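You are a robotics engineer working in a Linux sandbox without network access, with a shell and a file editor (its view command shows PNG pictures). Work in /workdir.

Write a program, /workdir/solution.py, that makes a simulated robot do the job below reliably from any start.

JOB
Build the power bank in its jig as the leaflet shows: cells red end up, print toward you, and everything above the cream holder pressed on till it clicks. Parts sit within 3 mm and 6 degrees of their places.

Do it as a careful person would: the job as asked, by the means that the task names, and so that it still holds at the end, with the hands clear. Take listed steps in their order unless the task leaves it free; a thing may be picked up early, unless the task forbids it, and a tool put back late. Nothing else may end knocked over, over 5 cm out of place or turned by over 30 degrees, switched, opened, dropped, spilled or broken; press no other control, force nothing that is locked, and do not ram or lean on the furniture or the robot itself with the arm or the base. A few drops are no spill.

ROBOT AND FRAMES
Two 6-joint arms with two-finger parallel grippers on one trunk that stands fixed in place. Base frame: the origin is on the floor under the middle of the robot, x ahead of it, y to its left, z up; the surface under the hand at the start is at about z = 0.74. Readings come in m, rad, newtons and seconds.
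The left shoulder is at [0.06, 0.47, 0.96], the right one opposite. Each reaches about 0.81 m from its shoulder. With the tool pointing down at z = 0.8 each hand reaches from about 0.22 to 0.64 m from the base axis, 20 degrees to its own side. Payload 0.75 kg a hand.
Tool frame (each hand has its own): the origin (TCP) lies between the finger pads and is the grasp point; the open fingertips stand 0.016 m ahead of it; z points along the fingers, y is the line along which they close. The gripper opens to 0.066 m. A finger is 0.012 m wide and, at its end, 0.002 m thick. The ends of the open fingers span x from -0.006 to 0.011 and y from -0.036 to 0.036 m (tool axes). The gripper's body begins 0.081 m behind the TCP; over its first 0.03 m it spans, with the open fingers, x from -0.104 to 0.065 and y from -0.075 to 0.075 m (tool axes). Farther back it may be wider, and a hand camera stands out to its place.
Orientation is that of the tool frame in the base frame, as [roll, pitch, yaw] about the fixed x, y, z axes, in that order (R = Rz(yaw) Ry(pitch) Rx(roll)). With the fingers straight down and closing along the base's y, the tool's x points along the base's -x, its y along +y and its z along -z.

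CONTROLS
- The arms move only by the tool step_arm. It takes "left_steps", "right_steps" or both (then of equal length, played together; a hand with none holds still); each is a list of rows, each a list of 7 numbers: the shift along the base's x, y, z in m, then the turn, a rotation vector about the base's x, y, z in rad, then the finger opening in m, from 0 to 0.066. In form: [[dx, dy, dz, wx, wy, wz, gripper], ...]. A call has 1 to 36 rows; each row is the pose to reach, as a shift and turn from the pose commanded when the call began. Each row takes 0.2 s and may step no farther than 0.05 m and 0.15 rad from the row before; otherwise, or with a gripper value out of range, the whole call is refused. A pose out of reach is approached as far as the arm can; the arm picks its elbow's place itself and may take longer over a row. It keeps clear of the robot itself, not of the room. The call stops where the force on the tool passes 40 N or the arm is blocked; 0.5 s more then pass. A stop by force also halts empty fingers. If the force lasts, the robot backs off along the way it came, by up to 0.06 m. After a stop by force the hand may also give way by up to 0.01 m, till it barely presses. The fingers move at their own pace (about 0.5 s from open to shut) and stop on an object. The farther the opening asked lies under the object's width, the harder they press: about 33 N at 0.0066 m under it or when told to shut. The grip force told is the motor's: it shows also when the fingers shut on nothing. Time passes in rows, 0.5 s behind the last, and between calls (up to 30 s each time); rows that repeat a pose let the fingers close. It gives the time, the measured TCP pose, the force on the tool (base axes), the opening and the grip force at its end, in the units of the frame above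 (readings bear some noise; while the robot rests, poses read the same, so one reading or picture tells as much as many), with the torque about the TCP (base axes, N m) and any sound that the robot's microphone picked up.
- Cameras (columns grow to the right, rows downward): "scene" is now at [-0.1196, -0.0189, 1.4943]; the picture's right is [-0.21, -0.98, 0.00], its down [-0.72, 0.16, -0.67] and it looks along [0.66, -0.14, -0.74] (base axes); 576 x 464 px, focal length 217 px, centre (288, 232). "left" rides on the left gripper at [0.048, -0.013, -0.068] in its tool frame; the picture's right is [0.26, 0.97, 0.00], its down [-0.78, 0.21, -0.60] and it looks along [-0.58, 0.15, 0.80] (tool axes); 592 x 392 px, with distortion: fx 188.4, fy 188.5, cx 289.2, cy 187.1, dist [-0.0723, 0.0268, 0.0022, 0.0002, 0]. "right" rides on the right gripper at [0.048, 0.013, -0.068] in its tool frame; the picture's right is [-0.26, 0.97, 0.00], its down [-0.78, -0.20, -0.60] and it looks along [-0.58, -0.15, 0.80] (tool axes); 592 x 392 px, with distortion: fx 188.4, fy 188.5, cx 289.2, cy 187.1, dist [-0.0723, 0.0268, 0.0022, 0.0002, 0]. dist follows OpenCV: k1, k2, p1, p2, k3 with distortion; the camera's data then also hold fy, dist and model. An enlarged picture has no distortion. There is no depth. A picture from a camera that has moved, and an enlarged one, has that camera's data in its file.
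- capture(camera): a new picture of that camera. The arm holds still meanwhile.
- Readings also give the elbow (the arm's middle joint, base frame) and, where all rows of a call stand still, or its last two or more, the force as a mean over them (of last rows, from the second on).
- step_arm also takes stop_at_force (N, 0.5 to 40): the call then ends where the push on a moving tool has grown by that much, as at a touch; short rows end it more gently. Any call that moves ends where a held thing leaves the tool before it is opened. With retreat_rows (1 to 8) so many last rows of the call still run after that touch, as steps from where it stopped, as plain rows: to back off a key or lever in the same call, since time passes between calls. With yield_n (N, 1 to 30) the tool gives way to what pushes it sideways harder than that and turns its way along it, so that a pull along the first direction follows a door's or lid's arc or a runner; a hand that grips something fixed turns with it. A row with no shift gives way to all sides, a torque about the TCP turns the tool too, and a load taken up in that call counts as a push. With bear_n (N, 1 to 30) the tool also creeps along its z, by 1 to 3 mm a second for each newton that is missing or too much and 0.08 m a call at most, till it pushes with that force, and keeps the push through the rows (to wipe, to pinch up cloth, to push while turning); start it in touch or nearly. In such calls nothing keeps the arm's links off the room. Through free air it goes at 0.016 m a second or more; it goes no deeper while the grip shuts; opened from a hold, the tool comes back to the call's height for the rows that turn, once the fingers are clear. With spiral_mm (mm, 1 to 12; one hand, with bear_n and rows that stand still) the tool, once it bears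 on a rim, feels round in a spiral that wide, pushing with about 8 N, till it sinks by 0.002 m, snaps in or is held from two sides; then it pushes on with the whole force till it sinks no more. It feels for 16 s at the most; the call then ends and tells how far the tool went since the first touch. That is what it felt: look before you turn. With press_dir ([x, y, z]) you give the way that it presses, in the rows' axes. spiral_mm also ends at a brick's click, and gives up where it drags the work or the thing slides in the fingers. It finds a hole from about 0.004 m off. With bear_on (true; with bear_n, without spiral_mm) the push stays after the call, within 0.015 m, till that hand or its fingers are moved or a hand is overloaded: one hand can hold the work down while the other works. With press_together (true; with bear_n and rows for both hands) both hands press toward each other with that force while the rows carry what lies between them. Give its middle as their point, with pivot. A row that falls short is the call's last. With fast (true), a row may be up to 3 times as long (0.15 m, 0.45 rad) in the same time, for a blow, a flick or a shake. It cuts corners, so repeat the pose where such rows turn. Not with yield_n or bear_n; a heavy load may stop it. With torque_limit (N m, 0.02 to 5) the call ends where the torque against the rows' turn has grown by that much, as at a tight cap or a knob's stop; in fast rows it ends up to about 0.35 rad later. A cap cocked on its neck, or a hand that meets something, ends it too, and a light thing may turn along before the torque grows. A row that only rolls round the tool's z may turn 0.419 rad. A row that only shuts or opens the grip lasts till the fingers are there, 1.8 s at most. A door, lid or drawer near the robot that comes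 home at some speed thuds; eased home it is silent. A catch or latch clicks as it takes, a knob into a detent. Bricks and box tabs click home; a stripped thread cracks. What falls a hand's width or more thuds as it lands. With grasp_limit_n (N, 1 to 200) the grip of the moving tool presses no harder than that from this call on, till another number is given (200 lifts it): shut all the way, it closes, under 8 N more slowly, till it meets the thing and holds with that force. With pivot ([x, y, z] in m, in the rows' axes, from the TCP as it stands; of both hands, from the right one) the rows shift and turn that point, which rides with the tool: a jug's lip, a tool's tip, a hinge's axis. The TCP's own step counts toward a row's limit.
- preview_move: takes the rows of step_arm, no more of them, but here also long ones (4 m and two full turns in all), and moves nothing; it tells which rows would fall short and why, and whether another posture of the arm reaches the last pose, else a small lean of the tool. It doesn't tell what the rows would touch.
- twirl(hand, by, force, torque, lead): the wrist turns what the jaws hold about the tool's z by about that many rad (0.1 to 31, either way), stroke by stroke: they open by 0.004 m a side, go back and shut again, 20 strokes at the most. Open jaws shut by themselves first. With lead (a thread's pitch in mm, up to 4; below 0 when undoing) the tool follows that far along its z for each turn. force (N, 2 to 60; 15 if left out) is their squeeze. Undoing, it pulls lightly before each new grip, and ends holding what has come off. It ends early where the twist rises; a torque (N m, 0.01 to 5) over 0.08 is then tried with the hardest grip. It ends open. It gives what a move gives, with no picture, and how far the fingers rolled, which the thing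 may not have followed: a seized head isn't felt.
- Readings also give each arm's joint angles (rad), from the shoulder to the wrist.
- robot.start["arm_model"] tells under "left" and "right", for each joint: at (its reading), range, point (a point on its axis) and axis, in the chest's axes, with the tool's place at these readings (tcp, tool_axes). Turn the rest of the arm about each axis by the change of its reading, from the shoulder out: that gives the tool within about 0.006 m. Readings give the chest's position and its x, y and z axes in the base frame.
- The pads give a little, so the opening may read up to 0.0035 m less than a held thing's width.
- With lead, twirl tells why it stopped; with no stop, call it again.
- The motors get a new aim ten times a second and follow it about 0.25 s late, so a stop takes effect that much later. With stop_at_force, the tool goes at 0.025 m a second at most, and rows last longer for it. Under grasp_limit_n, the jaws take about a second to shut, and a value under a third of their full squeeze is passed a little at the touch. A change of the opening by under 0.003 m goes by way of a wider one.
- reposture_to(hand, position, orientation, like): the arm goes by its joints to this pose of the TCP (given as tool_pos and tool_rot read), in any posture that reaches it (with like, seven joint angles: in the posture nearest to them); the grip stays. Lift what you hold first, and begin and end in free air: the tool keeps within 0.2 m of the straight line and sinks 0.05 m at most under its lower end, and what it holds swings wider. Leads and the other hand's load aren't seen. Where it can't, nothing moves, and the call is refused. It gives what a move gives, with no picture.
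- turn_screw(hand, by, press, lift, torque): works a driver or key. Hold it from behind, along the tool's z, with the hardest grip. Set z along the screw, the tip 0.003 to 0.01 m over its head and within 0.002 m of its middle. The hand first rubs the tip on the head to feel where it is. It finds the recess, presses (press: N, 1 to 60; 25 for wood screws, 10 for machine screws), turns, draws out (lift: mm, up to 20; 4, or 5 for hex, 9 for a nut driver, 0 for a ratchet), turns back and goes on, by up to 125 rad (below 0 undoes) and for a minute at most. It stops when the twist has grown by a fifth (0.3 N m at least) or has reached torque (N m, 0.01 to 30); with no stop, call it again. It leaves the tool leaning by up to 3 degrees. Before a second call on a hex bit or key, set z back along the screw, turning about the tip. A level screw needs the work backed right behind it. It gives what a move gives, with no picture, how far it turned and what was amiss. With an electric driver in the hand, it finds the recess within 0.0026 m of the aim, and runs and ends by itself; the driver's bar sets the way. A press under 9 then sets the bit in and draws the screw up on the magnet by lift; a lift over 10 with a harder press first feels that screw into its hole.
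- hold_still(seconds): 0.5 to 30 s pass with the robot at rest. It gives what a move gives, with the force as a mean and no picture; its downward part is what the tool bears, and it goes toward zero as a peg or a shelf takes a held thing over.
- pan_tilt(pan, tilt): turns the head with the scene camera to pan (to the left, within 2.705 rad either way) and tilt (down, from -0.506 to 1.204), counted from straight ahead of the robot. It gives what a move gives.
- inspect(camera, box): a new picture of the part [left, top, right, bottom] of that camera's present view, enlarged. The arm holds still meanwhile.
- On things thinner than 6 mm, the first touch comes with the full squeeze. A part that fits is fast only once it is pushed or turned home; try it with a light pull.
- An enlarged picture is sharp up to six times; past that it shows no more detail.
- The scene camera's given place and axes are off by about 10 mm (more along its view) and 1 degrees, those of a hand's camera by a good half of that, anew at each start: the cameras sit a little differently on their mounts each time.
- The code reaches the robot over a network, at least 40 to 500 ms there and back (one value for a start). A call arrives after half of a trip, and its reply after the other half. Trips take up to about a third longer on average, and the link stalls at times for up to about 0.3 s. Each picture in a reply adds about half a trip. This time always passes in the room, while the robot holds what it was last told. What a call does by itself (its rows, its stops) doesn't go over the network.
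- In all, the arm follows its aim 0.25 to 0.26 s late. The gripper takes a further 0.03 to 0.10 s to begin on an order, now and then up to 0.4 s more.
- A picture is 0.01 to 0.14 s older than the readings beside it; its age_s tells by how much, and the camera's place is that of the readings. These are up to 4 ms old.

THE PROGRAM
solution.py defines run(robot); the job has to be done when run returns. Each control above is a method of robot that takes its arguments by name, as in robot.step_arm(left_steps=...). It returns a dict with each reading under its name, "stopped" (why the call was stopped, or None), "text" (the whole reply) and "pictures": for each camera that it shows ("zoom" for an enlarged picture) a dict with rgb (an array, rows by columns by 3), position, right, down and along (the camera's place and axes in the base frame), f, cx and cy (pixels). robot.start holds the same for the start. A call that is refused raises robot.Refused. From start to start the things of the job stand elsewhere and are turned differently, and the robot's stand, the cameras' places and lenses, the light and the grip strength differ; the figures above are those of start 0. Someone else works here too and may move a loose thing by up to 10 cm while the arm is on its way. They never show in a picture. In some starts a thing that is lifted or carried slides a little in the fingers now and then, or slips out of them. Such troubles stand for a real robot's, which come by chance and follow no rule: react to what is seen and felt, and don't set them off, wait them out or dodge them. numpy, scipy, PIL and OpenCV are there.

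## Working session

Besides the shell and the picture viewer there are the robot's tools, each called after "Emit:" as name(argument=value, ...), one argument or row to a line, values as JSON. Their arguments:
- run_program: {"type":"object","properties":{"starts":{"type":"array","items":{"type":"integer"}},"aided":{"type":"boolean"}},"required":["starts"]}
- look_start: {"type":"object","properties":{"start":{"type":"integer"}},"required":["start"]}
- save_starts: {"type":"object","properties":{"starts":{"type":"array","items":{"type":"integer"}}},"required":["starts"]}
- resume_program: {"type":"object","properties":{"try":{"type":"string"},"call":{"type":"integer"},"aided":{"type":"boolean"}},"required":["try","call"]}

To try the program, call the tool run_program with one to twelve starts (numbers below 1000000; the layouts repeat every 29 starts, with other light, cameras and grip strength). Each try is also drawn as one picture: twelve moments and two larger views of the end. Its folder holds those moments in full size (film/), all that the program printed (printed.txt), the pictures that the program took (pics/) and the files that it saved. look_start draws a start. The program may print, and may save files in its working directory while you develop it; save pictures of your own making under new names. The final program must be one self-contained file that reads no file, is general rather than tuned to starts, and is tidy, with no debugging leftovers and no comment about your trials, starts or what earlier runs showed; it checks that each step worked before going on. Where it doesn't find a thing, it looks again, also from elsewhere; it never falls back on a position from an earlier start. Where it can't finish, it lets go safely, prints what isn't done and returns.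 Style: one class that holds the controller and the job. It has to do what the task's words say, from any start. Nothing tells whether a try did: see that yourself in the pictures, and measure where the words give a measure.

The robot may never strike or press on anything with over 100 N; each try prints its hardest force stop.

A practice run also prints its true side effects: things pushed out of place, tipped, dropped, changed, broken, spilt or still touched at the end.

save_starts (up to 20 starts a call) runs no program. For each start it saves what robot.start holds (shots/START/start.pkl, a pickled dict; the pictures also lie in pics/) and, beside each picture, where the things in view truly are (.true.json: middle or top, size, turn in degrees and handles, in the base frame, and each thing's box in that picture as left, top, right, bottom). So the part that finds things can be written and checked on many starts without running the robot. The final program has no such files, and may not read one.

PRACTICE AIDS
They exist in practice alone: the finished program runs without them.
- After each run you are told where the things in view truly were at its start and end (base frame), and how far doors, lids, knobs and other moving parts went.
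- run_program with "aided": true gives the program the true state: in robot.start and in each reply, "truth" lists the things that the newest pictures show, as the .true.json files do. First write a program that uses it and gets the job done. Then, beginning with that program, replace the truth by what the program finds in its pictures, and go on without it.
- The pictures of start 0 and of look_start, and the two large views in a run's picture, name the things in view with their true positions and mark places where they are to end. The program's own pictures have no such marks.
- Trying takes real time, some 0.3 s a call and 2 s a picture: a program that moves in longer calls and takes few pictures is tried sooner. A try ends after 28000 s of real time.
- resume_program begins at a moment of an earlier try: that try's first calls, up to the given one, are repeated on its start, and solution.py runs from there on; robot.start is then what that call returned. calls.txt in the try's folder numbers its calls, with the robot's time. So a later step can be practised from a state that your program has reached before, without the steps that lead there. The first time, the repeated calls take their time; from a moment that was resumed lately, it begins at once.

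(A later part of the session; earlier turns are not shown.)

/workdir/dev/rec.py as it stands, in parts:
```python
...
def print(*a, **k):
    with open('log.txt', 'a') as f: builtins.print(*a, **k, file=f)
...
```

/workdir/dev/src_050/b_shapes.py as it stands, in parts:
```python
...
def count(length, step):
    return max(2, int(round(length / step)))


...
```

```bash
cd /workdir; echo ---- 469; awk '/^== plug/{n++} n>=2' runs/050_start469/log.txt | grep -v "stack \|vote\|  F \|chart" | cut -c1-150 | head -190
```

```text
---- 469
== plug [-17.   0.  84.] call 1192 real 2304 owed 0 try 0
   examined plug 1.58 [-1.5 -1.5 -0.2 -0.1 16.1 18.1] tilt 2
  start 25.0 right [ 0.707 -0.    15.293] 0.009000000000000001
   1204 far 0.82/61 [ 0.6 -0.3  1.2] [2. 3. 7.] sd [0.4 1.  0.4] [11.  8. 11.]
   1206 near 0.77/80 [ 0.1 -0.  -0.1] [ 4. -1. -6.] sd [0.3 0.8 0.3] [9. 6. 7.]
   1208 at  [-0.4  0.2 -0.5] [-5. -0.  2.] 
   opening 7.6 for 9.0
   1211 in hand 0.75/59 [-1.2  0.3  1.5] [-12. -29.   8.] sd [0.3 0.7 0.2] [11. 10. 11.]
  move right seat 21.6
   lowest 0.002 [-1.4 -1.3 -1.1 -0.8 -0.6 -0.3 -0.1  0.2  0.4]
REFUSED reposture_to it found no way there; nothing moved
REFUSED reposture_to it found no way there; nothing moved
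   1219   thing 0.58/62 [-0.3  0.   0.7] [ 4. -4. -0.] sd [0.7 0.2 0.3] [ 7. 12.  9.]
   1220   thing 0.69/59 [ 0.9 -0.2  0.2] [  6. -10.   3.] sd [0.3 0.1 0.1] [6. 8. 7.]
   alight 1230 [ 0.1 -1.3  2.4] [ 0.5 -0.9  0.6]
  SOUND 1237 heard pop
   jab 1237 [-0.3  0.9  4.9] [-13.  -4.   2.]
   1238   thing 0.64/37 [ 0.1  0.3 -0.4] [ -7.  -5. -34.] sd [0.5 0.3 0.2] [15. 12. 19.]
   1239   thing 0.72/42 [-0.3 -0.2 -0.2] [ -9. -11.  18.] sd [0.3 0.2 0.1] [10.  9.  9.]
Snag: something came loose under the plug.
  SOUND 1243 heard pop
  SOUND 1246 heard snap
  SOUND 1247 heard snap
   1249 down  [-7.3  2.8 11.3] [ 1. 32. -1.] 
== plug [-17.   0.  84.] call 1253 real 2401 owed 1 try 1
   gone plug 0.28
     scene white 0.86 [ -55. -270.   10.] 1.17 plug
     scene white 0.86 [ -67. -287.   10.] 1.09 plug
     scene white 0.33 [ -23. -249.   10.] 0.72 display
     scene white 0.32 [ -58. -305.   10.] 0.97 plug
     scene white 0.32 [ -70. -321.   10.] 0.79 display
     scene white 0.22 [ -46. -288.   10.] 0.94 plug
     scene white 0.20 [266.  92.  10.] -inf display
   doubt plug 1.17 [ -55. -267.   -9.] plug 1.29
   examined plug 1.32 [ -0.6   1.9  -5.3 -62.  -20.    7.8] tilt 9
  start 24.5 right [ 0.     0.5   15.634] 0.016
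   1271 far 0.57/31 [ 1.7 -8.6  0.9] [ 37. -12.  12.] sd [0.6 0.6 2.1] [31. 31. 11.]
   1273 near 0.64/26 [-0.1  0.7  1.2] [-8.  2.  1.] sd [0.6 0.6 1.6] [31. 31.  8.]
  SOUND 1274 heard pop
   1278 at  [-7.7  2.9 11.5] [23. 33.  3.] 
   opening 0.2 for 16.0
Snag: the fingers missed the plug.
== plug [-17.   0.  84.] call 1285 real 2455 owed 2 try 2
   press plug [  3.   0. 104.] tilt 41 way -30 roll 0 [-0. -0. -1.]
   alight 1293 [-0.3  0.7  5.5] [ 2.5 -2.5 -7.3]
   press lid [-4. -9. 95.] tilt 65 way -40 roll 90 [-0. -0. -1.]
   alight 1316 [-0.1  0.7  5.3] [-0.1  0.3  0.1]
   press lid [  0.  19. 108.] tilt 41 way 0 roll 0 [-0. -0. -1.]
   alight 1331 [0.3 0.8 4.8] [ 0.4 -0.8 -1.5]
   1343   thing 0.63/23 [ 2.6  8.9 -3.3] [ -4.   3. -53.] sd [2.5 1.3 1.6] [30. 60. 24.]
   seated 0.63 [  2.6   8.9  -3.3  -3.7   3.  -53.4]
   1346   thing 0.63/33 [-3.9  3.5 -4.6] [123.  23.  -5.] sd [2.3 1.5 1.5] [28. 55. 51.]
   seated 0.63 [ -3.9   3.5  -4.6 123.2  22.8  -5.1]
Snag: the plug is not in its seat.
== plug [ 3.  0. 84.] call 1350 real 2516 owed 1 try 3
   gone plug -0.08
     scene white 0.88 [ -66. -262.   10.] 1.07 plug
     scene white 0.85 [ -78. -279.   10.] 0.89 plug
     scene white 0.33 [ -30. -239.   10.] 0.56 display
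     scene white 0.32 [ -80. -308.   10.] 0.77 display
     scene white 0.22 [ -63. -294.   10.] 0.87 plug
     scene white 0.20 [264.  92.  10.] -inf display
     scene white 0.20 [217.  92.  10.] -inf display
   doubt plug 1.07 [ -64. -244.   -5.] plug 1.18
   examined plug 0.39 [ -1.2  -5.8   4.4  68.3 -14.7  12. ] tilt 4
Snag: the plug is not where it was.
== plug [ 3.  0. 84.] call 1367 real 2538 owed 1 try 4
     scene white 0.38 [ -63. -255.   10.] 1.02 display
     scene white 0.32 [ -80. -308.   10.] 0.77 display
     scene white 0.31 [ -28. -237.   10.] 0.72 display
     scene white 0.26 [ -83. -281.   10.] 0.77 display
     scene white 0.23 [ -65. -293.   10.] 0.75 display
     scene white 0.20 [264.  92.  10.] -inf display
     scene white 0.20 [217.  92.  10.] -inf display
   doubt display 1.02 [ -64. -240.   -8.] display 0.99
   doubt display 0.77 [ -86. -278.   -5.] plug 0.90
   doubt display 0.77 [ -82. -306.   -3.] display 0.92
   doubt display 0.75 [ -71. -286.   -5.] plug 0.84
   doubt display 0.72 [ -23. -235.   -3.] display 0.78
     scene white 0.38 [ -63. -255.   10.] 1.01 display
     scene white 0.33 [ -80. -308.   10.] 0.77 display
     scene white 0.32 [ -30. -239.   10.] 0.55 display
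     scene white 0.26 [ -83. -281.   10.] 0.78 display
     scene white 0.23 [ -65. -293.   10.] 0.75 display
     scene white 0.20 [266.  92.  10.] -inf display
     scene white 0.20 [217.  92.  10.] -inf display
   doubt display 1.01 [ -63. -241.   -9.] display 1.02
   doubt display 0.78 [ -92. -278.   -5.] plug 0.83
   doubt display 0.77 [ -82. -306.   -3.] display 0.77
   doubt display 0.75 [ -71. -286.   -5.] plug 0.98
   doubt display 0.55 [ -28. -235.   -3.] display 0.84
   examined plug 1.48 [  0.3  -1.4  -0.1 -18.7   5.8  20.9] tilt 85
  start 16.9 right [ 0.041  0.628 16.13 ] 0.016
   1410 far 0.83/62 [-1.6 -0.2  1.1] [ -4.  21. -15.] sd [0.8 0.2 0.7] [12.  9.  7.]
   1412 near 0.80/61 [0.  0.  0.4] [-1. -0. -0.] sd [0.6 0.2 0.4] [9. 7. 6.]
   1413 at  [ 0.4 -0.7 -0.6] [-4.  3. -1.] 
   opening 14.9 for 16.0
   1416 in hand 0.77/51 [-3.4 -0.1 -1.5] [ 14. -14.  23.] sd [0.7 0.2 0.4] [14.  8. 10.]
  move right seat 1.2
   lowest 0.0 [2.1 2.4 2.6 2.9 3.1 3.4 3.6 3.9 4.1]
   1422   thing 0.89/45 [ 0.2 -0.  -0.2] [-5. 11.  4.] sd [0.2 0.3 0.6] [ 7. 10. 10.]
   1423   thing 0.65/46 [-0.3  3.9 -1.2] [  21. -108.  -52.] sd [1.4 0.8 0.9] [15. 14. 15.]
   alight 1432 [-0.1 -1.6  0.2] [-0.1 -1.6  0.2]
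   jab 1435 [-2.8 -0.3 -5.7] [-17.  -7.   2.]
   1436   thing 0.93/19 [ 0.1 -0.1 -1.6] [34. 21.  9.] sd [0.5 0.5 1.3] [28. 38. 25.]
   1437   thing 0.00/0 [0. 0. 0.] [0. 0. 0.] sd [0.5 0.5 1.3] [28. 38. 25.]
   1439   thing 0.80/57 [ 0.  -1.6  0.7] [-40.   5.   2.] sd [0.7 0.7 0.7] [8. 9. 9.]
   1440   thing 0.70/38 [1.1 0.8 2.2] [ 2. -4. -2.] sd [0.5 0.3 0.4] [7. 8. 8.]
   alight 1444 [-0.4  0.1  3.4] [ 0.7 -0.5 -0.9]
   jab 1446 [-2.9 -1.1 -2.6] [-11. -25.   0.]
   1447   thing 0.99/21 [ 0.  -0.2 -1.7] [ 6.  8. 12.] sd [0.5 0.5 1.2] [23. 29. 18.]
   1448   thing 0.61/9 [ 0.3 -0.3  1.4] [1. 9. 5.] sd [0.4 0.4 0.7] [19. 25. 17.]
   1450   thing 0.77/54 [-0.3 -0.9  0. ] [-17.   6.  -2.] sd [0.7 0.7 0.7] [ 7. 10.  9.]
   1451   thing 0.73/33 [0.2 0.7 0.8] [-2. -4. -2.] sd [0.5 0.3 0.4] [6. 9. 8.]
   alight 1457 [-0.2  0.7  3.2] [-0.3  1.   0.1]
   jab 1460 [-3.5 -1.8 -5.7] [-20. -11.  -7.]
   1461   thing 0.99/20 [-0.  -0.1 -1.7] [11.  4.  6.] sd [0.5 0.5 1.3] [27. 34. 21.]
   1462   thing 0.00/0 [0. 0. 0.] [0. 0. 0.] sd [0.5 0.5 1.3] [27. 34. 21.]
   1464   thing 0.75/51 [ 0.  -0.7  0.2] [-13.   2.  -1.] sd [0.7 0.7 0.7] [ 7. 13. 10.]
   1465   thing 0.73/24 [0.5 0.8 0.2] [-17.  -1.  29.] sd [2.  1.  1.3] [31. 54. 23.]
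   alight 1469 [-0.7  0.5  3.7] [ 0.   0.1 -2.8]
   jab 1471 [-4.  -0.4 -4. ] [-18.  -9. -12.]
   1472   thing 0.99/22 [-0.1 -0.1 -0.7] [ 26.   5. -24.] sd [0.5 0.5 1.3] [26. 33. 21.]
   1473   thing 0.00/0 [0. 0. 0.] [0. 0. 0.] sd [0.5 0.5 1.3] [26. 33. 21.]
   1475   thing 0.75/50 [-0.4 -1.4  0.1] [-14.   4.  -2.] sd [0.3 0.3 0.6] [ 8. 13. 10.]
   1476   thing 0.20/41 [-0.  -0.   0.2] [ 0.  2. -0.] sd [0.3 0.3 0.5] [ 8. 13. 10.]
   alight 1485 [-0.8  0.3  3.8] [ 0.5  0.3 -2.2]
   jab 1487 [-1.6 -0.5 -2.6] [-17. -16.  -1.]
   1488   thing 0.95/25 [-0.  -0.   0.2] [-0.  8. 10.] sd [0.5 0.5 1.3] [23. 28. 19.]
   1489   thing 0.00/0 [0. 0. 0.] [0. 0. 0.] sd [0.5 0.5 1.3] [23. 28. 19.]
   1492   thing 0.65/32 [ 0.2 -0.4 -3.4] [33.  4.  7.] sd [0.6 0.7 1.5] [21. 23. 19.]
   seated 0.65 [ 0.2 -0.4 -3.4 33.4  4.3  7.1]
   1493   thing 0.45/56 [ 0.  -0.1  1.5] [20.  7. -7.] sd [0.7 0.6 1.3] [16. 23. 19.]
   seated 0.45 [ 0.  -0.1  1.5 20.3  7.1 -7.2]
   press plug [  3.  -1. 105.] tilt 41 way -30 roll 0 [-0.014 -0.    -1.   ]
   alight 1502 [-0.4  0.7  6.4] [ 1.1 -1.3 -6.2]
   1511   thing 0.00/0 [0. 0. 0.] [0. 0. 0.] sd [0.7 0.7 3. ] [30. 30. 30.]
   seated 0.00 [0.  0.  0.8 0.  0.  0. ]
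   1515   thing 0.58/29 [-3.1 10.1 -2.3] [-58. 228.  50.] sd [2.4 1.3 1.7] [37. 20. 22.]
   seated 0.58 [ -3.1  10.1  -1.5 -58.  228.1  49.9]
Snag: the plug is not in its seat.
Giving up: call limit.
Not done: no plug, plug, plug in place.
Not done: 1 of the parts in place did not click.
ce:59 ce!:25 ce!:24 ce:52 ce:57 ce:28 ce:53 ce:53 ce:77 ce:52 ho!:33 ho:62 ra!:33 ra:49 ra!:26 ra:65 bo:64 di:70 sh:55 li:77 bu:66 pl:58 pl!:61 pl!:32
   1526   thing 0.41/22 [ 0.1 -0.4  1.4] [-171.   -5.   -0.] sd [0.6 0.7 1. ] [33. 34. 10.]
button 1526 0.41 [0. 0. 0. 0. 0. 0.]
calls 1528 pics 399 real 2745 s cpu 373
```

```bash
cd /workdir; cat src/g_plan.py; python3 - <<'EOF'
import glob,re
for d in sorted(glob.glob('/workdir/runs/050_*')+glob.glob('/tmp/keep/047_*')):
    t=open(d+'/log.txt').read()
    out=[]
    for seg in re.split(r'\n(?===)',t):
        if seg.startswith('== plug'):
            x=re.match(r'== plug \[ *(-?\d+)',seg).group(1)
            w=re.findall(r'opening [\d.]+ for ([\d.]+)',seg); st=re.findall(r'start ([\d.inf]+)',seg); mv=re.findall(r'move \w+ (\w+) ([\d.inf]+)',seg)
            out.append('%s:%s w%s %s j%d%s%s%s'%(x,st[-1:] and st[-1],'/'.join(a[:-2] for a in w),mv[-1][1] if mv else '',seg.count(' jab '),' POP'*('pop' in seg),' STOP'*('STOPPED' in seg),' !'*('Snag' in seg)))
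    print(d[-3:],' | '.join(out))
EOF
```

```text
    # ------------------------------------------------------------ planning grasps
    # A part gets from grasp to grasp by being set down on the table or by being handed over.
    # Costs stand for risk; they are infinite for what can't be done.

    def reach_costs(self, arm, *tools):
        """The cost of passing through these tool poses, for both wrist postures."""
        joints = self.postures(arm, np.array(tools))
        room = np.where(np.abs(np.diff(joints, axis=0)).max((0, -1)) < 0.9, self.freedom(arm, joints).min(0), 0)
        return np.where(room > 0.1, (0.3 / np.maximum(room, 0.1)) ** 2, np.inf)

    def pick_costs(self, arm, tools, widths, room, solids, others=None):
        """The cost of coming to these tool poses and of lifting from them, and the opening to come with.

        The fingers keep clear of the solids as they come, and of the others, if there are any, as they close."""
        back = tools @ pose(at=-RUN_IN * Z)
        costs = self.reach_costs(arm, back, tools, shifted(tools, LIFT * Z)).min(-1)
        ok = np.flatnonzero(np.isfinite(costs) & (carry(tools, PALM_SHAPE.corners.reshape(-1, 3))[..., 2].min(1) > TABLE))
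        run_in = np.minimum(*[hand_gaps(tools[ok] @ pose(at=-by * Z), widths[ok] + 2 * SPARES[1], solids) for by in (0.015, RUN_IN)])
        ok, run_in = ok[run_in > -MM], run_in[run_in > -MM]
        run_in = np.minimum(run_in, hand_gaps(tools[ok], widths[ok], others or solids))
        openings = np.minimum(widths[ok] + 2 * SPARES[:, None], WIDEST)
        risks = np.array([gap_cost(np.minimum(hand_gaps(tools[ok], opening, solids), run_in)) + gap_cost(own[ok]) for opening, own in zip(openings, room)])
        total, best = np.full(len(tools), np.inf), widths.copy()
        total[ok], best[ok] = costs[ok] + risks.min(0), openings[risks.argmin(0), np.arange(len(ok))]
        return total, best

    def pick_table(self, arm, part, poses, solids):
        """pick_costs for the part at each of these poses, each of its like turns and each grasp."""
        tools = (poses[:, None] @ part.turns)[:, :, None] @ part.grasps
        repeats = len(poses) * len(part.turns)
        costs, openings = self.pick_costs(arm, tools.reshape(-1, 4, 4), np.tile(part.widths, repeats), np.tile(part.room, repeats), solids)
        return costs.reshape(tools.shape[:3]), openings.reshape(tools.shape[:3])

    @staticmethod
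    def slope(arm, part):
        """The turn that makes the far corner of the part's foot its lowest."""
        return np.cross(Z, np.r_[part.slopes * np.sign(-arm.base[:2, 3]), 0])

    def seat_costs(self, arm, part, seat, grasps, widths, solids):
        """The poses in which the part may enter its seat (turned alike, leaning), and their cost with each grasp."""
        goals = (seat @ pose(turn(np.outer(LEANS, X)))[:, None] @ part.turns).reshape(-1, 4, 4)
        tools = (goals[:, None] @ grasps).reshape(-1, 4, 4)
        sloping = (nudged(goals, np.r_[(part.entries[0] + HOVER / 2) * Z, self.slope(arm, part)])[:, None] @ grasps).reshape(-1, 4, 4)
        costs = 3 * self.reach_costs(arm, shifted(tools, part.release.mean() * Z), sloping, shifted(sloping, -HOVER * Z)).min(-1)
        ok = np.flatnonzero(np.isfinite(costs))
        openings, high = np.tile(widths, len(goals))[ok] + 2 * SPARES[0], shifted(tools[ok], part.release[1] * Z)
        costs[ok] += gap_cost(np.minimum(*[hand_gaps(high @ pose(at=-by * Z), openings, solids) for by in (0, 0.012)]))
        costs[ok] += 0.15 * gap_cost(np.maximum(hand_gaps(tools[ok], openings, solids), 0)) + 1.5 * (1 - tools[ok, 2, 0])
        return goals, costs.reshape(len(goals), -1) + np.repeat(40 * LEANS, len(part.turns))[:, None]

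    @staticmethod
    def pass_costs(part, grasps, widths, taken):
        """The cost of handing the part from these grasps to the part's grasp number taken, for each like turn."""
        tools = (inverse(part.turns @ part.grasps[taken])[:, None] @ grasps).reshape(-1, 4, 4)
        ok = np.flatnonzero(tools[:, 2, 2] < 0.35)
        taker = placed((fingers_shape(part.widths[taken] + 2 * SPARES[1]), EYE), (fingers_shape(part.widths[taken]), EYE), (PALM_SHAPE, EYE), (WRIST_SHAPE, EYE))
        costs = np.full(len(tools), np.inf)
        costs[ok] = 3 + 2 * gap_cost(np.minimum(*[hand_gaps(tools[ok], np.tile(widths, len(part.turns))[ok] + by, taker) for by in (0, 2 * SPARES[0])]) - MM)
        costs[ok] += 1 + tools[ok, 2, 2]
        return costs.reshape(len(part.turns), -1)

    def free_spot(self, part, arm=None):
        """A place on the table as far as may be from all things: between the arms, or out of the way before one of them."""
        spots = np.array([(x, y, 0) for x in np.arange(-0.12, 0.121, 0.02) for y in np.arange(-0.33, -0.245, 0.02)])
        spots[:, 0] += 0.3 * self.midline + 0.7 * arm.base[0, 3] if arm else self.midline
        things = np.array([carry(m, body.middle) for body, m in self.lying()] + [Z + Y])
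        sizes = np.array([body.size.max() / 2 for body, _ in self.lying()] + [0])
        clear = (np.linalg.norm(spots[:, None, :2] - things[:, :2], axis=2) - sizes).min(1) - part.size.max() / 2
        reach = np.max([np.linalg.norm(spots[:, :2] - each.base[:2, 3], axis=1) for each in ([arm] if arm else self.arms)], 0)
        return spots[np.argmax(np.minimum(clear, 0.04) + 0.3 * np.minimum(clear, 0.14) - 0.5 * np.abs(reach - np.clip(reach, 0.32, 0.53)) - 0.1 * np.abs(spots[:, 1] + 0.3))]

    @staticmethod
    def resting_places(part, spot, attitudes=None):
        """The part's poses on the table at a spot, in its safe attitudes unless others are given."""
        places = part.rests if attitudes is None else attitudes
        at = spot - carry(places, part.middle)
        at[:, 2] = TABLE - carry(places, part.points)[..., 2].min(1)
        return shifted(places, at)

    def rest_costs(self, arm, places, solids):
        """The poses from which the held thing may be let go onto these places, and their costs."""
        goals = (places[:, None] @ arm.held.part.turns).reshape(-1, 4, 4)
        tips = FINGER_SKIN[:, :3] + arm.grip_width / 2 * Y
        drops = np.maximum(TABLE - carry(goals @ arm.grasp, np.vstack([tips, tips * [1, -1, 1]]))[..., 2].min(1), 0)
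        goals, n = shifted(goals, np.outer(drops, Z)), len(goals)
        costs = self.pick_costs(arm, shifted(goals @ arm.grasp, MM * Z), np.full(n, arm.grip_width), np.tile(SPARES[:, None], n), solids)[0]
        return goals, costs + 2 * drops / MM

    def chart(self, thing, seat):
        """For each hand and grasp, what it still costs to get the thing to the seat."""
        part, solids = thing.part, self.obstacles(thing)
        places = self.resting_places(part, self.free_spot(part))
        rest = np.array([self.pick_table(arm, part, places, solids)[0].min(1) for arm in self.arms])
        values = np.array([self.seat_costs(arm, part, seat, part.grasps, part.widths, solids)[1].min(0) for arm in self.arms]) + part.costs
        for _ in range(3):
            from_rest = 3 + (rest + values[:, None]).min((0, 2))
            better = (rest + from_rest[:, None]).min(1)
            for giver in (0, 1):
                for taken in cheapest(values[1 - giver]):
                    if taken not in part.passes:
                        part.passes[taken] = self.pass_costs(part, part.grasps, part.widths, taken).min(0)
                    better[giver] = np.minimum(better[giver], part.passes[taken] + values[1 - giver, taken])
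            values = np.minimum(values, better + part.costs)
        return Record(seat=seat, solids=solids, values=values, places=places, from_rest=3 + (rest + values[:, None]).min((0, 2)),
                      anew=lambda: self.chart(thing, seat))

    def chart_aside(self, thing):
        """For each hand and grasp, what it costs to set the thing down out of the way."""
        part, solids = thing.part, self.obstacles(thing)
        values = [self.pick_table(arm, part, self.resting_places(part, self.free_spot(part, arm)), solids)[0].min((0, 1)) for arm in self.arms]
        return Record(seat=part.seats[0], values=values + part.costs, anew=lambda: self.chart_aside(thing))

    def eased_costs(self, arm, thing, grasps, rise, twist, lean):
        """pick_costs for a hand that is raised, and turned so that its fingers turn the thing as they close; with its poses."""
        part, tools, solids = thing.part, shifted(thing.pose @ grasps, rise * Z), self.obstacles(thing)
        widths, room = np.tile(part.widths, len(part.turns)), np.tile(part.room, len(part.turns))
        pivots, swings = pose(at=carry(tools, PAD)), pose(turn(twist * Z + lean * np.cross(tools[:, :3, 1], Z)))
        swings = pivots @ swings @ inverse(pivots)
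        if twist or lean:
            widths = widths * np.cos(lean) / np.cos(twist) + 0.012 * (np.tan(abs(twist)) + np.sin(abs(lean)))
            costs, openings = self.pick_costs(arm, swings @ tools, widths, np.tile(SPARES[:, None], len(tools)), self.obstacles(), solids)
            costs += 12 * (widths > 0.5 * part.size.max()) * bool(twist)
            for i in np.flatnonzero(np.isfinite(costs)):
                costs[i] += gap_cost(distances(carry(swings[i] @ thing.pose, part.points) + 4 * MM * Z, solids).min())
        else:
            costs, openings = self.pick_costs(arm, tools, widths, room, solids)
        costs[(np.abs(tools[:, 2, 1]) > 0.3) & bool(rise or twist or lean)] = np.inf
        return costs, openings, inverse(thing.pose) @ tools, inverse(thing.pose) @ swings @ tools

    def best_pick(self, thing, values):
        """The cheapest way to take up a thing that lies somewhere, given what each hand and grasp still cost after it."""
        part, best = thing.part, Record(cost=np.inf)
        grasps = (part.turns[:, None] @ part.grasps).reshape(-1, 4, 4)
        for rise, twist, lean, cost in EASINGS:
            for arm, value in zip(self.arms, values):
                if best.cost > value.min() + cost + 1 and not (twist and part.turns is ROUND):
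                    costs, openings, held, aims = self.eased_costs(arm, thing, grasps, rise, twist, lean)
                    costs += cost + np.tile(value, len(part.turns)) + self.random.uniform(0, self.mishaps, costs.shape)
                    for failed in (inverse(thing.pose) @ tool for tool in self.fumbles):
                        parallel = np.abs((aims * failed)[:, :3, :3].sum(1)).min(1) > np.cos(25 * DEG)
                        costs += 15 * parallel * (np.linalg.norm(aims[:, :3, 3] - failed[:3, 3], axis=1) < 0.01)
                    i = costs.argmin()
                    if costs[i] < best.cost:
                        best = Record(cost=costs[i], arm=arm, grasp=held[i], aim=aims[i], width=part.widths[i % len(part.widths)], opening=openings[i])
        return best

    @staticmethod
    def shoves(thing):
        """The ways in which a lying thing can be shoved, straight or round by one end: its poses along each, and the track of the point that is pushed."""
        part, shares = thing.part, np.linspace(0, 1, 6)
        middle, length = carry(thing.pose, part.middle), thing.pose[:3, part.size.argmax()] * [1, 1, 0] * part.size.max()
        ways = [(pose(at=np.outer(shares, far * way)), middle) for way in ROUND[::2, :3, 0] for far in (0.025, 0.05, 0.08)]
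        for end in (length, -length) * int(np.linalg.norm(length) > 0.05):
            for pivot, angles in ((pose(at=middle - 0.23 * end), (-55, -40, -25, 25, 40, 55)), (pose(at=middle + 0.12 * end), (-70, 70))):
                ways += [(pivot @ pose(turn(np.outer(shares, angle * DEG * Z))) @ inverse(pivot), middle + 0.42 * end) for angle in angles]
        return np.array([moves @ thing.pose for moves, _ in ways]), np.array([carry(moves, point) for moves, point in ways])

    def overhang(self, part, poses):
        """How far a part at these poses reaches under the robot's platform and the room round it."""
        return BODY.corners[..., 0].max() - carry(inverse(self.room) @ poses, part.points)[..., 0].min(-1)

    def shove_costs(self, thing, paths, values):
        """The cost of what is in the way of these paths of a thing, and of taking it at their ends or else shoving it on."""
        part, ends = thing.part, paths[:, -1]
        points = carry(paths[:, 1:], part.points) + 1.5 * MM * Z
        hindrances = placed((STATION if points[..., 2].min() < TABLE / 4 else FIXTURES, EYE), (WALLS, EYE), (BASE, EYE), *self.lying(thing))
        gaps = distances(points, hindrances).min(-1)
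        outward = np.array([(carry(ends, part.middle) - arm.base[:3, 3]) * [1, 1, 0] for arm in self.arms])
        reach, across = np.linalg.norm(outward, axis=2), np.abs(np.cross(unit(outward), ends[:, :3, part.size.argmax()])[..., 2])
        later = values.min() + 30 + (np.abs(reach - np.clip(reach, 0.3, 0.55)) * (100 + 100 * across)).min(0) - 0.2 * gaps[:, -1] / MM
        costs = 8 * np.maximum(-gaps.min(1), 0) / MM + 10 * np.exp(-gaps[:, -1] / (8 * MM)) + 0.6 * np.maximum(self.overhang(part, ends) / MM + 50, 0)
        free = cheapest(costs + later, 30000 // (len(part.turns) * len(part.grasps)))
        for arm, value in zip(self.arms, values):
            later[free] = np.minimum(later[free], (self.pick_table(arm, part, ends[free], self.obstacles(thing))[0].min(1) + value).min(1))
        return costs + later

    def best_stroke(self, arm, thing, track):
        """The tool poses with which the shut fingertips push a thing along a track, or drag it where they can't get behind it."""
        way, points, best = unit(track[1] - track[0]), carry(thing.pose, thing.part.points), Record(cost=np.inf)
        others, solids, behind = self.obstacles(thing), self.obstacles(), track[0] - np.outer(np.arange(0, 0.1, MM), way)
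        low, high = points[:, 2].min(), points[:, 2].max()
        inside = distances(behind + np.linspace(low - track[0, 2], high - track[0, 2], 8)[:, None, None] * Z, placed((thing.part.shape, thing.pose))).min(0) < MM
        back, tilt, bearing, roll = np.mgrid[-6:19:6, 15:66:5, -45:46:15, 0:360:90].reshape(4, -1)
        starts = (behind[np.flatnonzero(inside).max(initial=0)] - np.outer(back * MM, way)) * [1, 1, 0] + (low + 4 * MM) * Z
        tools = fingertip_poses(starts, np.arctan2(*(starts - arm.base[:3, 3]).T[1::-1]) + bearing * DEG, tilt * DEG, roll * DEG)[0]
        ends = shifted(tools, track[-1] - track[0] + np.outer(np.maximum(back, 0) * MM, way))
        costs = self.reach_costs(arm, shifted(tools, (high - low + 0.01) * Z), tools, ends).min(-1) + 0.03 * tilt + 4 * (back < 0)
        rises = np.arange(0, high - low + 2 * MM, 2 * MM)
        for i in cheapest(costs, 300):
            if costs[i] < best.cost:
                free = np.minimum.accumulate(hand_gaps(shifted(tools[i], np.outer(rises[::-1], Z)), 0, solids) > 0)
                rise = rises[-free.sum()]
                path = shifted(tools[i], np.vstack([np.zeros(3), track - track[0] + max(back[i], 0) * MM * way]) + rise * Z)
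                cost = costs[i] + 0.5 * gap_cost(hand_gaps(path, 0, others).min()) + 14 * rise / rises[-1]
                if free.any() and cost < best.cost:
                    best = Record(cost=cost, arm=arm, path=path, sink=min(rise, 9 * MM))
        return best

    def best_shove(self, thing, values):
        """The best stroke by which a thing gets to where it is easier to take."""
        paths, tracks = self.shoves(thing)
        costs, best = 4 + self.shove_costs(thing, paths, values) + self.mishaps * self.random.uniform(2, 5, len(paths)), Record(cost=np.inf)
        for i in cheapest(costs):
            for arm in self.arms:
                if costs[i] < best.cost:
                    stroke = self.best_stroke(arm, thing, tracks[i])
                    stroke.cost, stroke.end = stroke.cost + costs[i], paths[i, -1]
                    best = min(best, stroke, key=lambda each: each.cost)
        return best

    def best_start(self, thing, chart):
        """The best first move with a lying thing: to pick it up; where that is hard or has failed, to shove it or to pass nearer to other things."""
        options, usual = [self.best_pick(thing, chart.values)], chart.values.min() + (99 if self.on_stack(thing) else AWKWARD)
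        options[0].cost += 10 * len(self.fumbles)
        if options[0].cost > usual and not self.lies_in(thing, chart.seat):
            options.append(self.best_shove(thing, chart.values))
        if min(option.cost for option in options) > usual + 20:
            self.berth = 0.4
            options.append(self.best_pick(thing, chart.values))
            options[-1].cost += 40 + 10 * len(self.fumbles)
            self.berth = 1.0
        return min(options, key=lambda option: option.cost)

    def best_move(self, arm, chart):
        """What best to do next with the thing that the arm holds: seat it, set it down or hand it over."""
        part, grasp, width = arm.held.part, arm.grasp[None], np.array([arm.grip_width])
        goals, costs = self.seat_costs(arm, part, chart.seat, grasp, width, chart.solids)
        options = [Record(cost=costs.min(), action="seat", goal=goals[costs.argmin()])]
        goals, costs = self.rest_costs(arm, chart.places, chart.solids)
        costs += chart.from_rest.repeat(len(part.turns))
        options.append(Record(cost=costs.min(), action="rest", goal=goals[costs.argmin()]))
        values = chart.values[int(arm is self.arms[0])]
        for taken in cheapest(values, 60):
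            costs = self.pass_costs(part, grasp, width, taken)[:, 0] + values[taken] + self.random.uniform(0, self.mishaps)
            taking = part.turns[costs.argmin()] @ part.grasps[taken]
            options.append(Record(cost=costs.min(), action="pass", grasp=taking, aim=taking, width=part.widths[taken],
                                  opening=min(part.widths[taken] + 2 * SPARES[1], WIDEST)))
        for option in sorted(options, key=lambda option: option.cost)[:12]:
            if option.action == "pass":
                option.goal = self.meeting(arm, option.grasp)
            if np.isfinite(option.cost) and option.goal is not None:
                return option
        raise Snag("there is no way on with the %s" % part.name)

    def meeting(self, giver, grasp):
        """A pose of the held thing, low over the table, at which both hands can hold it; None if there is none."""
        part, taker, solids = giver.held.part, self.other(giver), self.obstacles()
        poses = pose(Rotation.random(6000, rng=self.random).as_matrix())
        spots = self.free_spot(part) + self.random.uniform([-0.02, -0.01, 0.05], [0.02, 0.04, 0.24], (len(poses), 3))
        poses, costs = shifted(poses, spots - carry(poses, part.middle)), 12 * spots[:, 2]
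        for arm, g in ((giver, giver.grasp), (taker, grasp)):
            tools = poses @ g
            joints = np.nan_to_num(self.postures(arm, tools))
            costs += (self.reach_costs(arm, tools, tools @ pose(at=-RUN_IN * Z)) + 0.08 * np.abs(joints - arm.joints).sum(-1)).min(-1)
            costs += 2 * np.maximum(tools[:, 2, 2], 0) + np.maximum(tools[:, 0, 2] * arm.signs[0], -0.3)
            costs[carry(tools, PALM_SHAPE.corners.reshape(-1, 3))[..., 2].min(1) < TABLE + 0.015] = np.inf
        best = poses[cheapest(costs, 250)]
        if len(best):
            gaps = np.min([hand_gaps(best @ g @ pose(at=-by * Z), WIDEST, solids) for g in (giver.grasp, grasp) for by in (0, RUN_IN)]
                          + [distances(carry(best, part.points), solids).min(1)], 0)
            return next(iter(best[gaps > 0.015]), None)
        return None
406 3:4.5 w16 4.1 j1 | -17:23.4 w9 20.3 j1 | -37:37.6 w16/4/16 9.7 j1
407 3:4.5 w16 4.3 j3 | -17:27.4 w19/16/4/16 22.0 j1 | -37:56.7 w16/4/16 11.3 j1
408 3:2.4 w16 2.1 j1 | -17:22.0 w16 14.7 j1 | -37:25.4 w16 23.5 j1
409 3:4.3 w16 1.3 j1 | -17:27.3 w9/4/16 15.8 j1 | -37:45.9 w9/4/16 21.1 j1
413 3:2.3 w16 2.7 j1 | -17:21.9 w16 12.8 j1 | -37:24.9 w9  j0 ! | -37:28.5 w16/16 31.4 j0 ! | -37:28.2 w16/16 17.7 j1
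415 
416 3:2.3 w16 2.0 j2 | -17:23.0 w9 16.4 j0 STOP ! | -17:23.3 w9 21.5 j3 ! | -17:24.1 w9 16.9 j1 | -37:25.1 w9 20.6 j0 STOP ! | -37:25.8 w9/4/16 18.3 j1
417 3:2.8 w16 2.3 j1 | -17:33.8 w9/4/16 13.4 j1 | -37:36.7 w9 20.5 j0 ! | -37:31.3 w16/4/16 19.9 j1
418 3:2.5 w16 1.7 j1 | -17:22.1 w16 16.9 j3 | -37:24.0 w16 14.6 j3
419 3:2.5 w16 2.8 j1 | -17:24.2 w16/4/16 16.4 j1 | -37:30.0 w16/4/16 19.1 j2
424 3:2.3 w16 2.3 j1 | -17:21.9 w16 17.8 j1 | -37:25.4 w16 26.4 j1
433 -37:4.7 w16 5.2 j1 ! | -37:3.8 w16 0.7 j2 | -17:26.1 w16/4/4/16 12.6 j1 | 3:26.8 w16/4/4/16 18.5 j1
467 3:4.6 w16  j0 ! | 3:7.1 w4/4/16 0.6 j1 | -17:28.5 w9/4/16 16.6 j1 | -37:42.3 w9/4/16 18.6 j1
468 3:3.2 w16 1.0 j1 | -17:23.0 w9 18.9 j1 ! | -17:26.4 w16 7.3 j1 | -37:24.1 w9 23.3 j0 STOP ! | -37:24.2 w9 22.1 j1
469 3:4.2 w16 1.2 j2 | -17:25.0 w9 21.6 j1 POP ! | -17:24.5 w16  j0 POP ! | -17:[] w  j0 ! | 3:[] w  j0 ! | 3:16.9 w16 1.2 j5 !
470 3:2.4 w16 1.7 j1 | -17:21.9 w16 18.6 j1 | -37:24.1 w16 15.2 j1
476 3:2.5 w16 3.3 j1 | -17:22.1 w16 14.6 j1 | -37:24.0 w16 16.7 j1
486 3:2.3 w16 2.5 j2 | -17:22.1 w16 13.2 j1 | -37:42.9 w  j0 ! | -37:33.4 w16/4/16 15.7 j1
487 3:2.4 w16 2.4 j1 | -17:23.7 w16 26.7 j1 | -37:25.9 w16 24.3 j1 POP
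488 3:2.7 w16 1.6 j1 | -17:26.9 w16 21.8 j1 | -37:24.1 w16 20.8 j2
489 3:2.4 w16 2.3 j1 | -17:24.1 w16/4/16 15.3 j1
490 3:3.5 w16 1.2 j2 | -17:24.1 w16  j0 ! | -17:34.5 w16 27.9 j2 | -37:27.0 w4/4/16 17.3 j1
491 -37:4.7 w16 3.8 j1 | -17:26.1 w16/4/4/16 17.5 j1 | 3:26.8 w16/4/4/16 19.3 j1
492 
```

```bash
cd /workdir; awk '/^== plug/{n++} n==2' runs/050_start469/log.txt | tail -28 | cut -c1-150; cd runs/050_start469; python3 - <<'EOF'
import cv2,numpy as np
ims=[cv2.imread('v%04d.png'%n) for n in (1219,1220,1238,1239)]
ims=[(255*(cv2.resize(i,(592,392))/255.)**0.6).astype(np.uint8) for i in ims]
cv2.imwrite('/workdir/pics/a.png',np.vstack([np.hstack(ims[:2]),np.hstack(ims[2:])]))
EOF
```

```text
   opening 7.6 for 9.0
   1211 in hand 0.75/59 [-1.2  0.3  1.5] [-12. -29.   8.] sd [0.3 0.7 0.2] [11. 10. 11.]
  move right seat 21.6
   lowest 0.002 [-1.4 -1.3 -1.1 -0.8 -0.6 -0.3 -0.1  0.2  0.4]
REFUSED reposture_to it found no way there; nothing moved
REFUSED reposture_to it found no way there; nothing moved
   1219 stack right 0.59/190 [-0.6 -1.4  0.7] [-3.  5. -0.] sd [0.4 0.3 0.2] [4. 3. 2.]
   1219   thing 0.58/62 [-0.3  0.   0.7] [ 4. -4. -0.] sd [0.7 0.2 0.3] [ 7. 12.  9.]
   1220 stack left 0.74/274 [-0.3 -1.4  0.3] [-3. -5. -5.] sd [0.5 0.2 0.2] [2. 3. 1.]
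   1220   thing 0.69/59 [ 0.9 -0.2  0.2] [  6. -10.   3.] sd [0.3 0.1 0.1] [6. 8. 7.]
   alight 1230 [ 0.1 -1.3  2.4] [ 0.5 -0.9  0.6]
    F 2.2 [-0.2  0.3 -0.6] [8.7, 1.8, 6.8]
    F 4.3 [-0.2  0.3 -0.7] [4.7, 1.3, 9.2]
    F 6.5 [-0.2  0.2 -1. ] [8.5, 3.7, 9.9]
    F 8.7 [-0.3 -0.1 -1.1] [-5.7, -2.7, 12.4]
    F 10.8 [-1.2  0.3 -3.2] [-3.6, -1.7, 13.4]
    F 13.0 [-0.9  0.1 -3.3] [10.9, 5.6, 15.6]
  SOUND 1237 heard pop
   jab 1237 [-0.3  0.9  4.9] [-13.  -4.   2.]
   1238 stack right 0.66/153 [-0.4 -0.6 -0.1] [-5. -0.  0.] sd [0.5 0.3 0.1] [4. 3. 3.]
   1238   thing 0.64/37 [ 0.1  0.3 -0.4] [ -7.  -5. -34.] sd [0.5 0.3 0.2] [15. 12. 19.]
   1239 stack left 0.79/187 [ 0.1 -0.7  0. ] [-2.  1.  4.] sd [0.5 0.2 0.2] [2. 3. 2.]
   1239   thing 0.72/42 [-0.3 -0.2 -0.2] [ -9. -11.  18.] sd [0.3 0.2 0.1] [10.  9.  9.]
Snag: something came loose under the plug.
  SOUND 1243 heard pop
  SOUND 1246 heard snap
  SOUND 1247 heard snap
   1249 down  [-7.3  2.8 11.3] [ 1. 32. -1.] 
```

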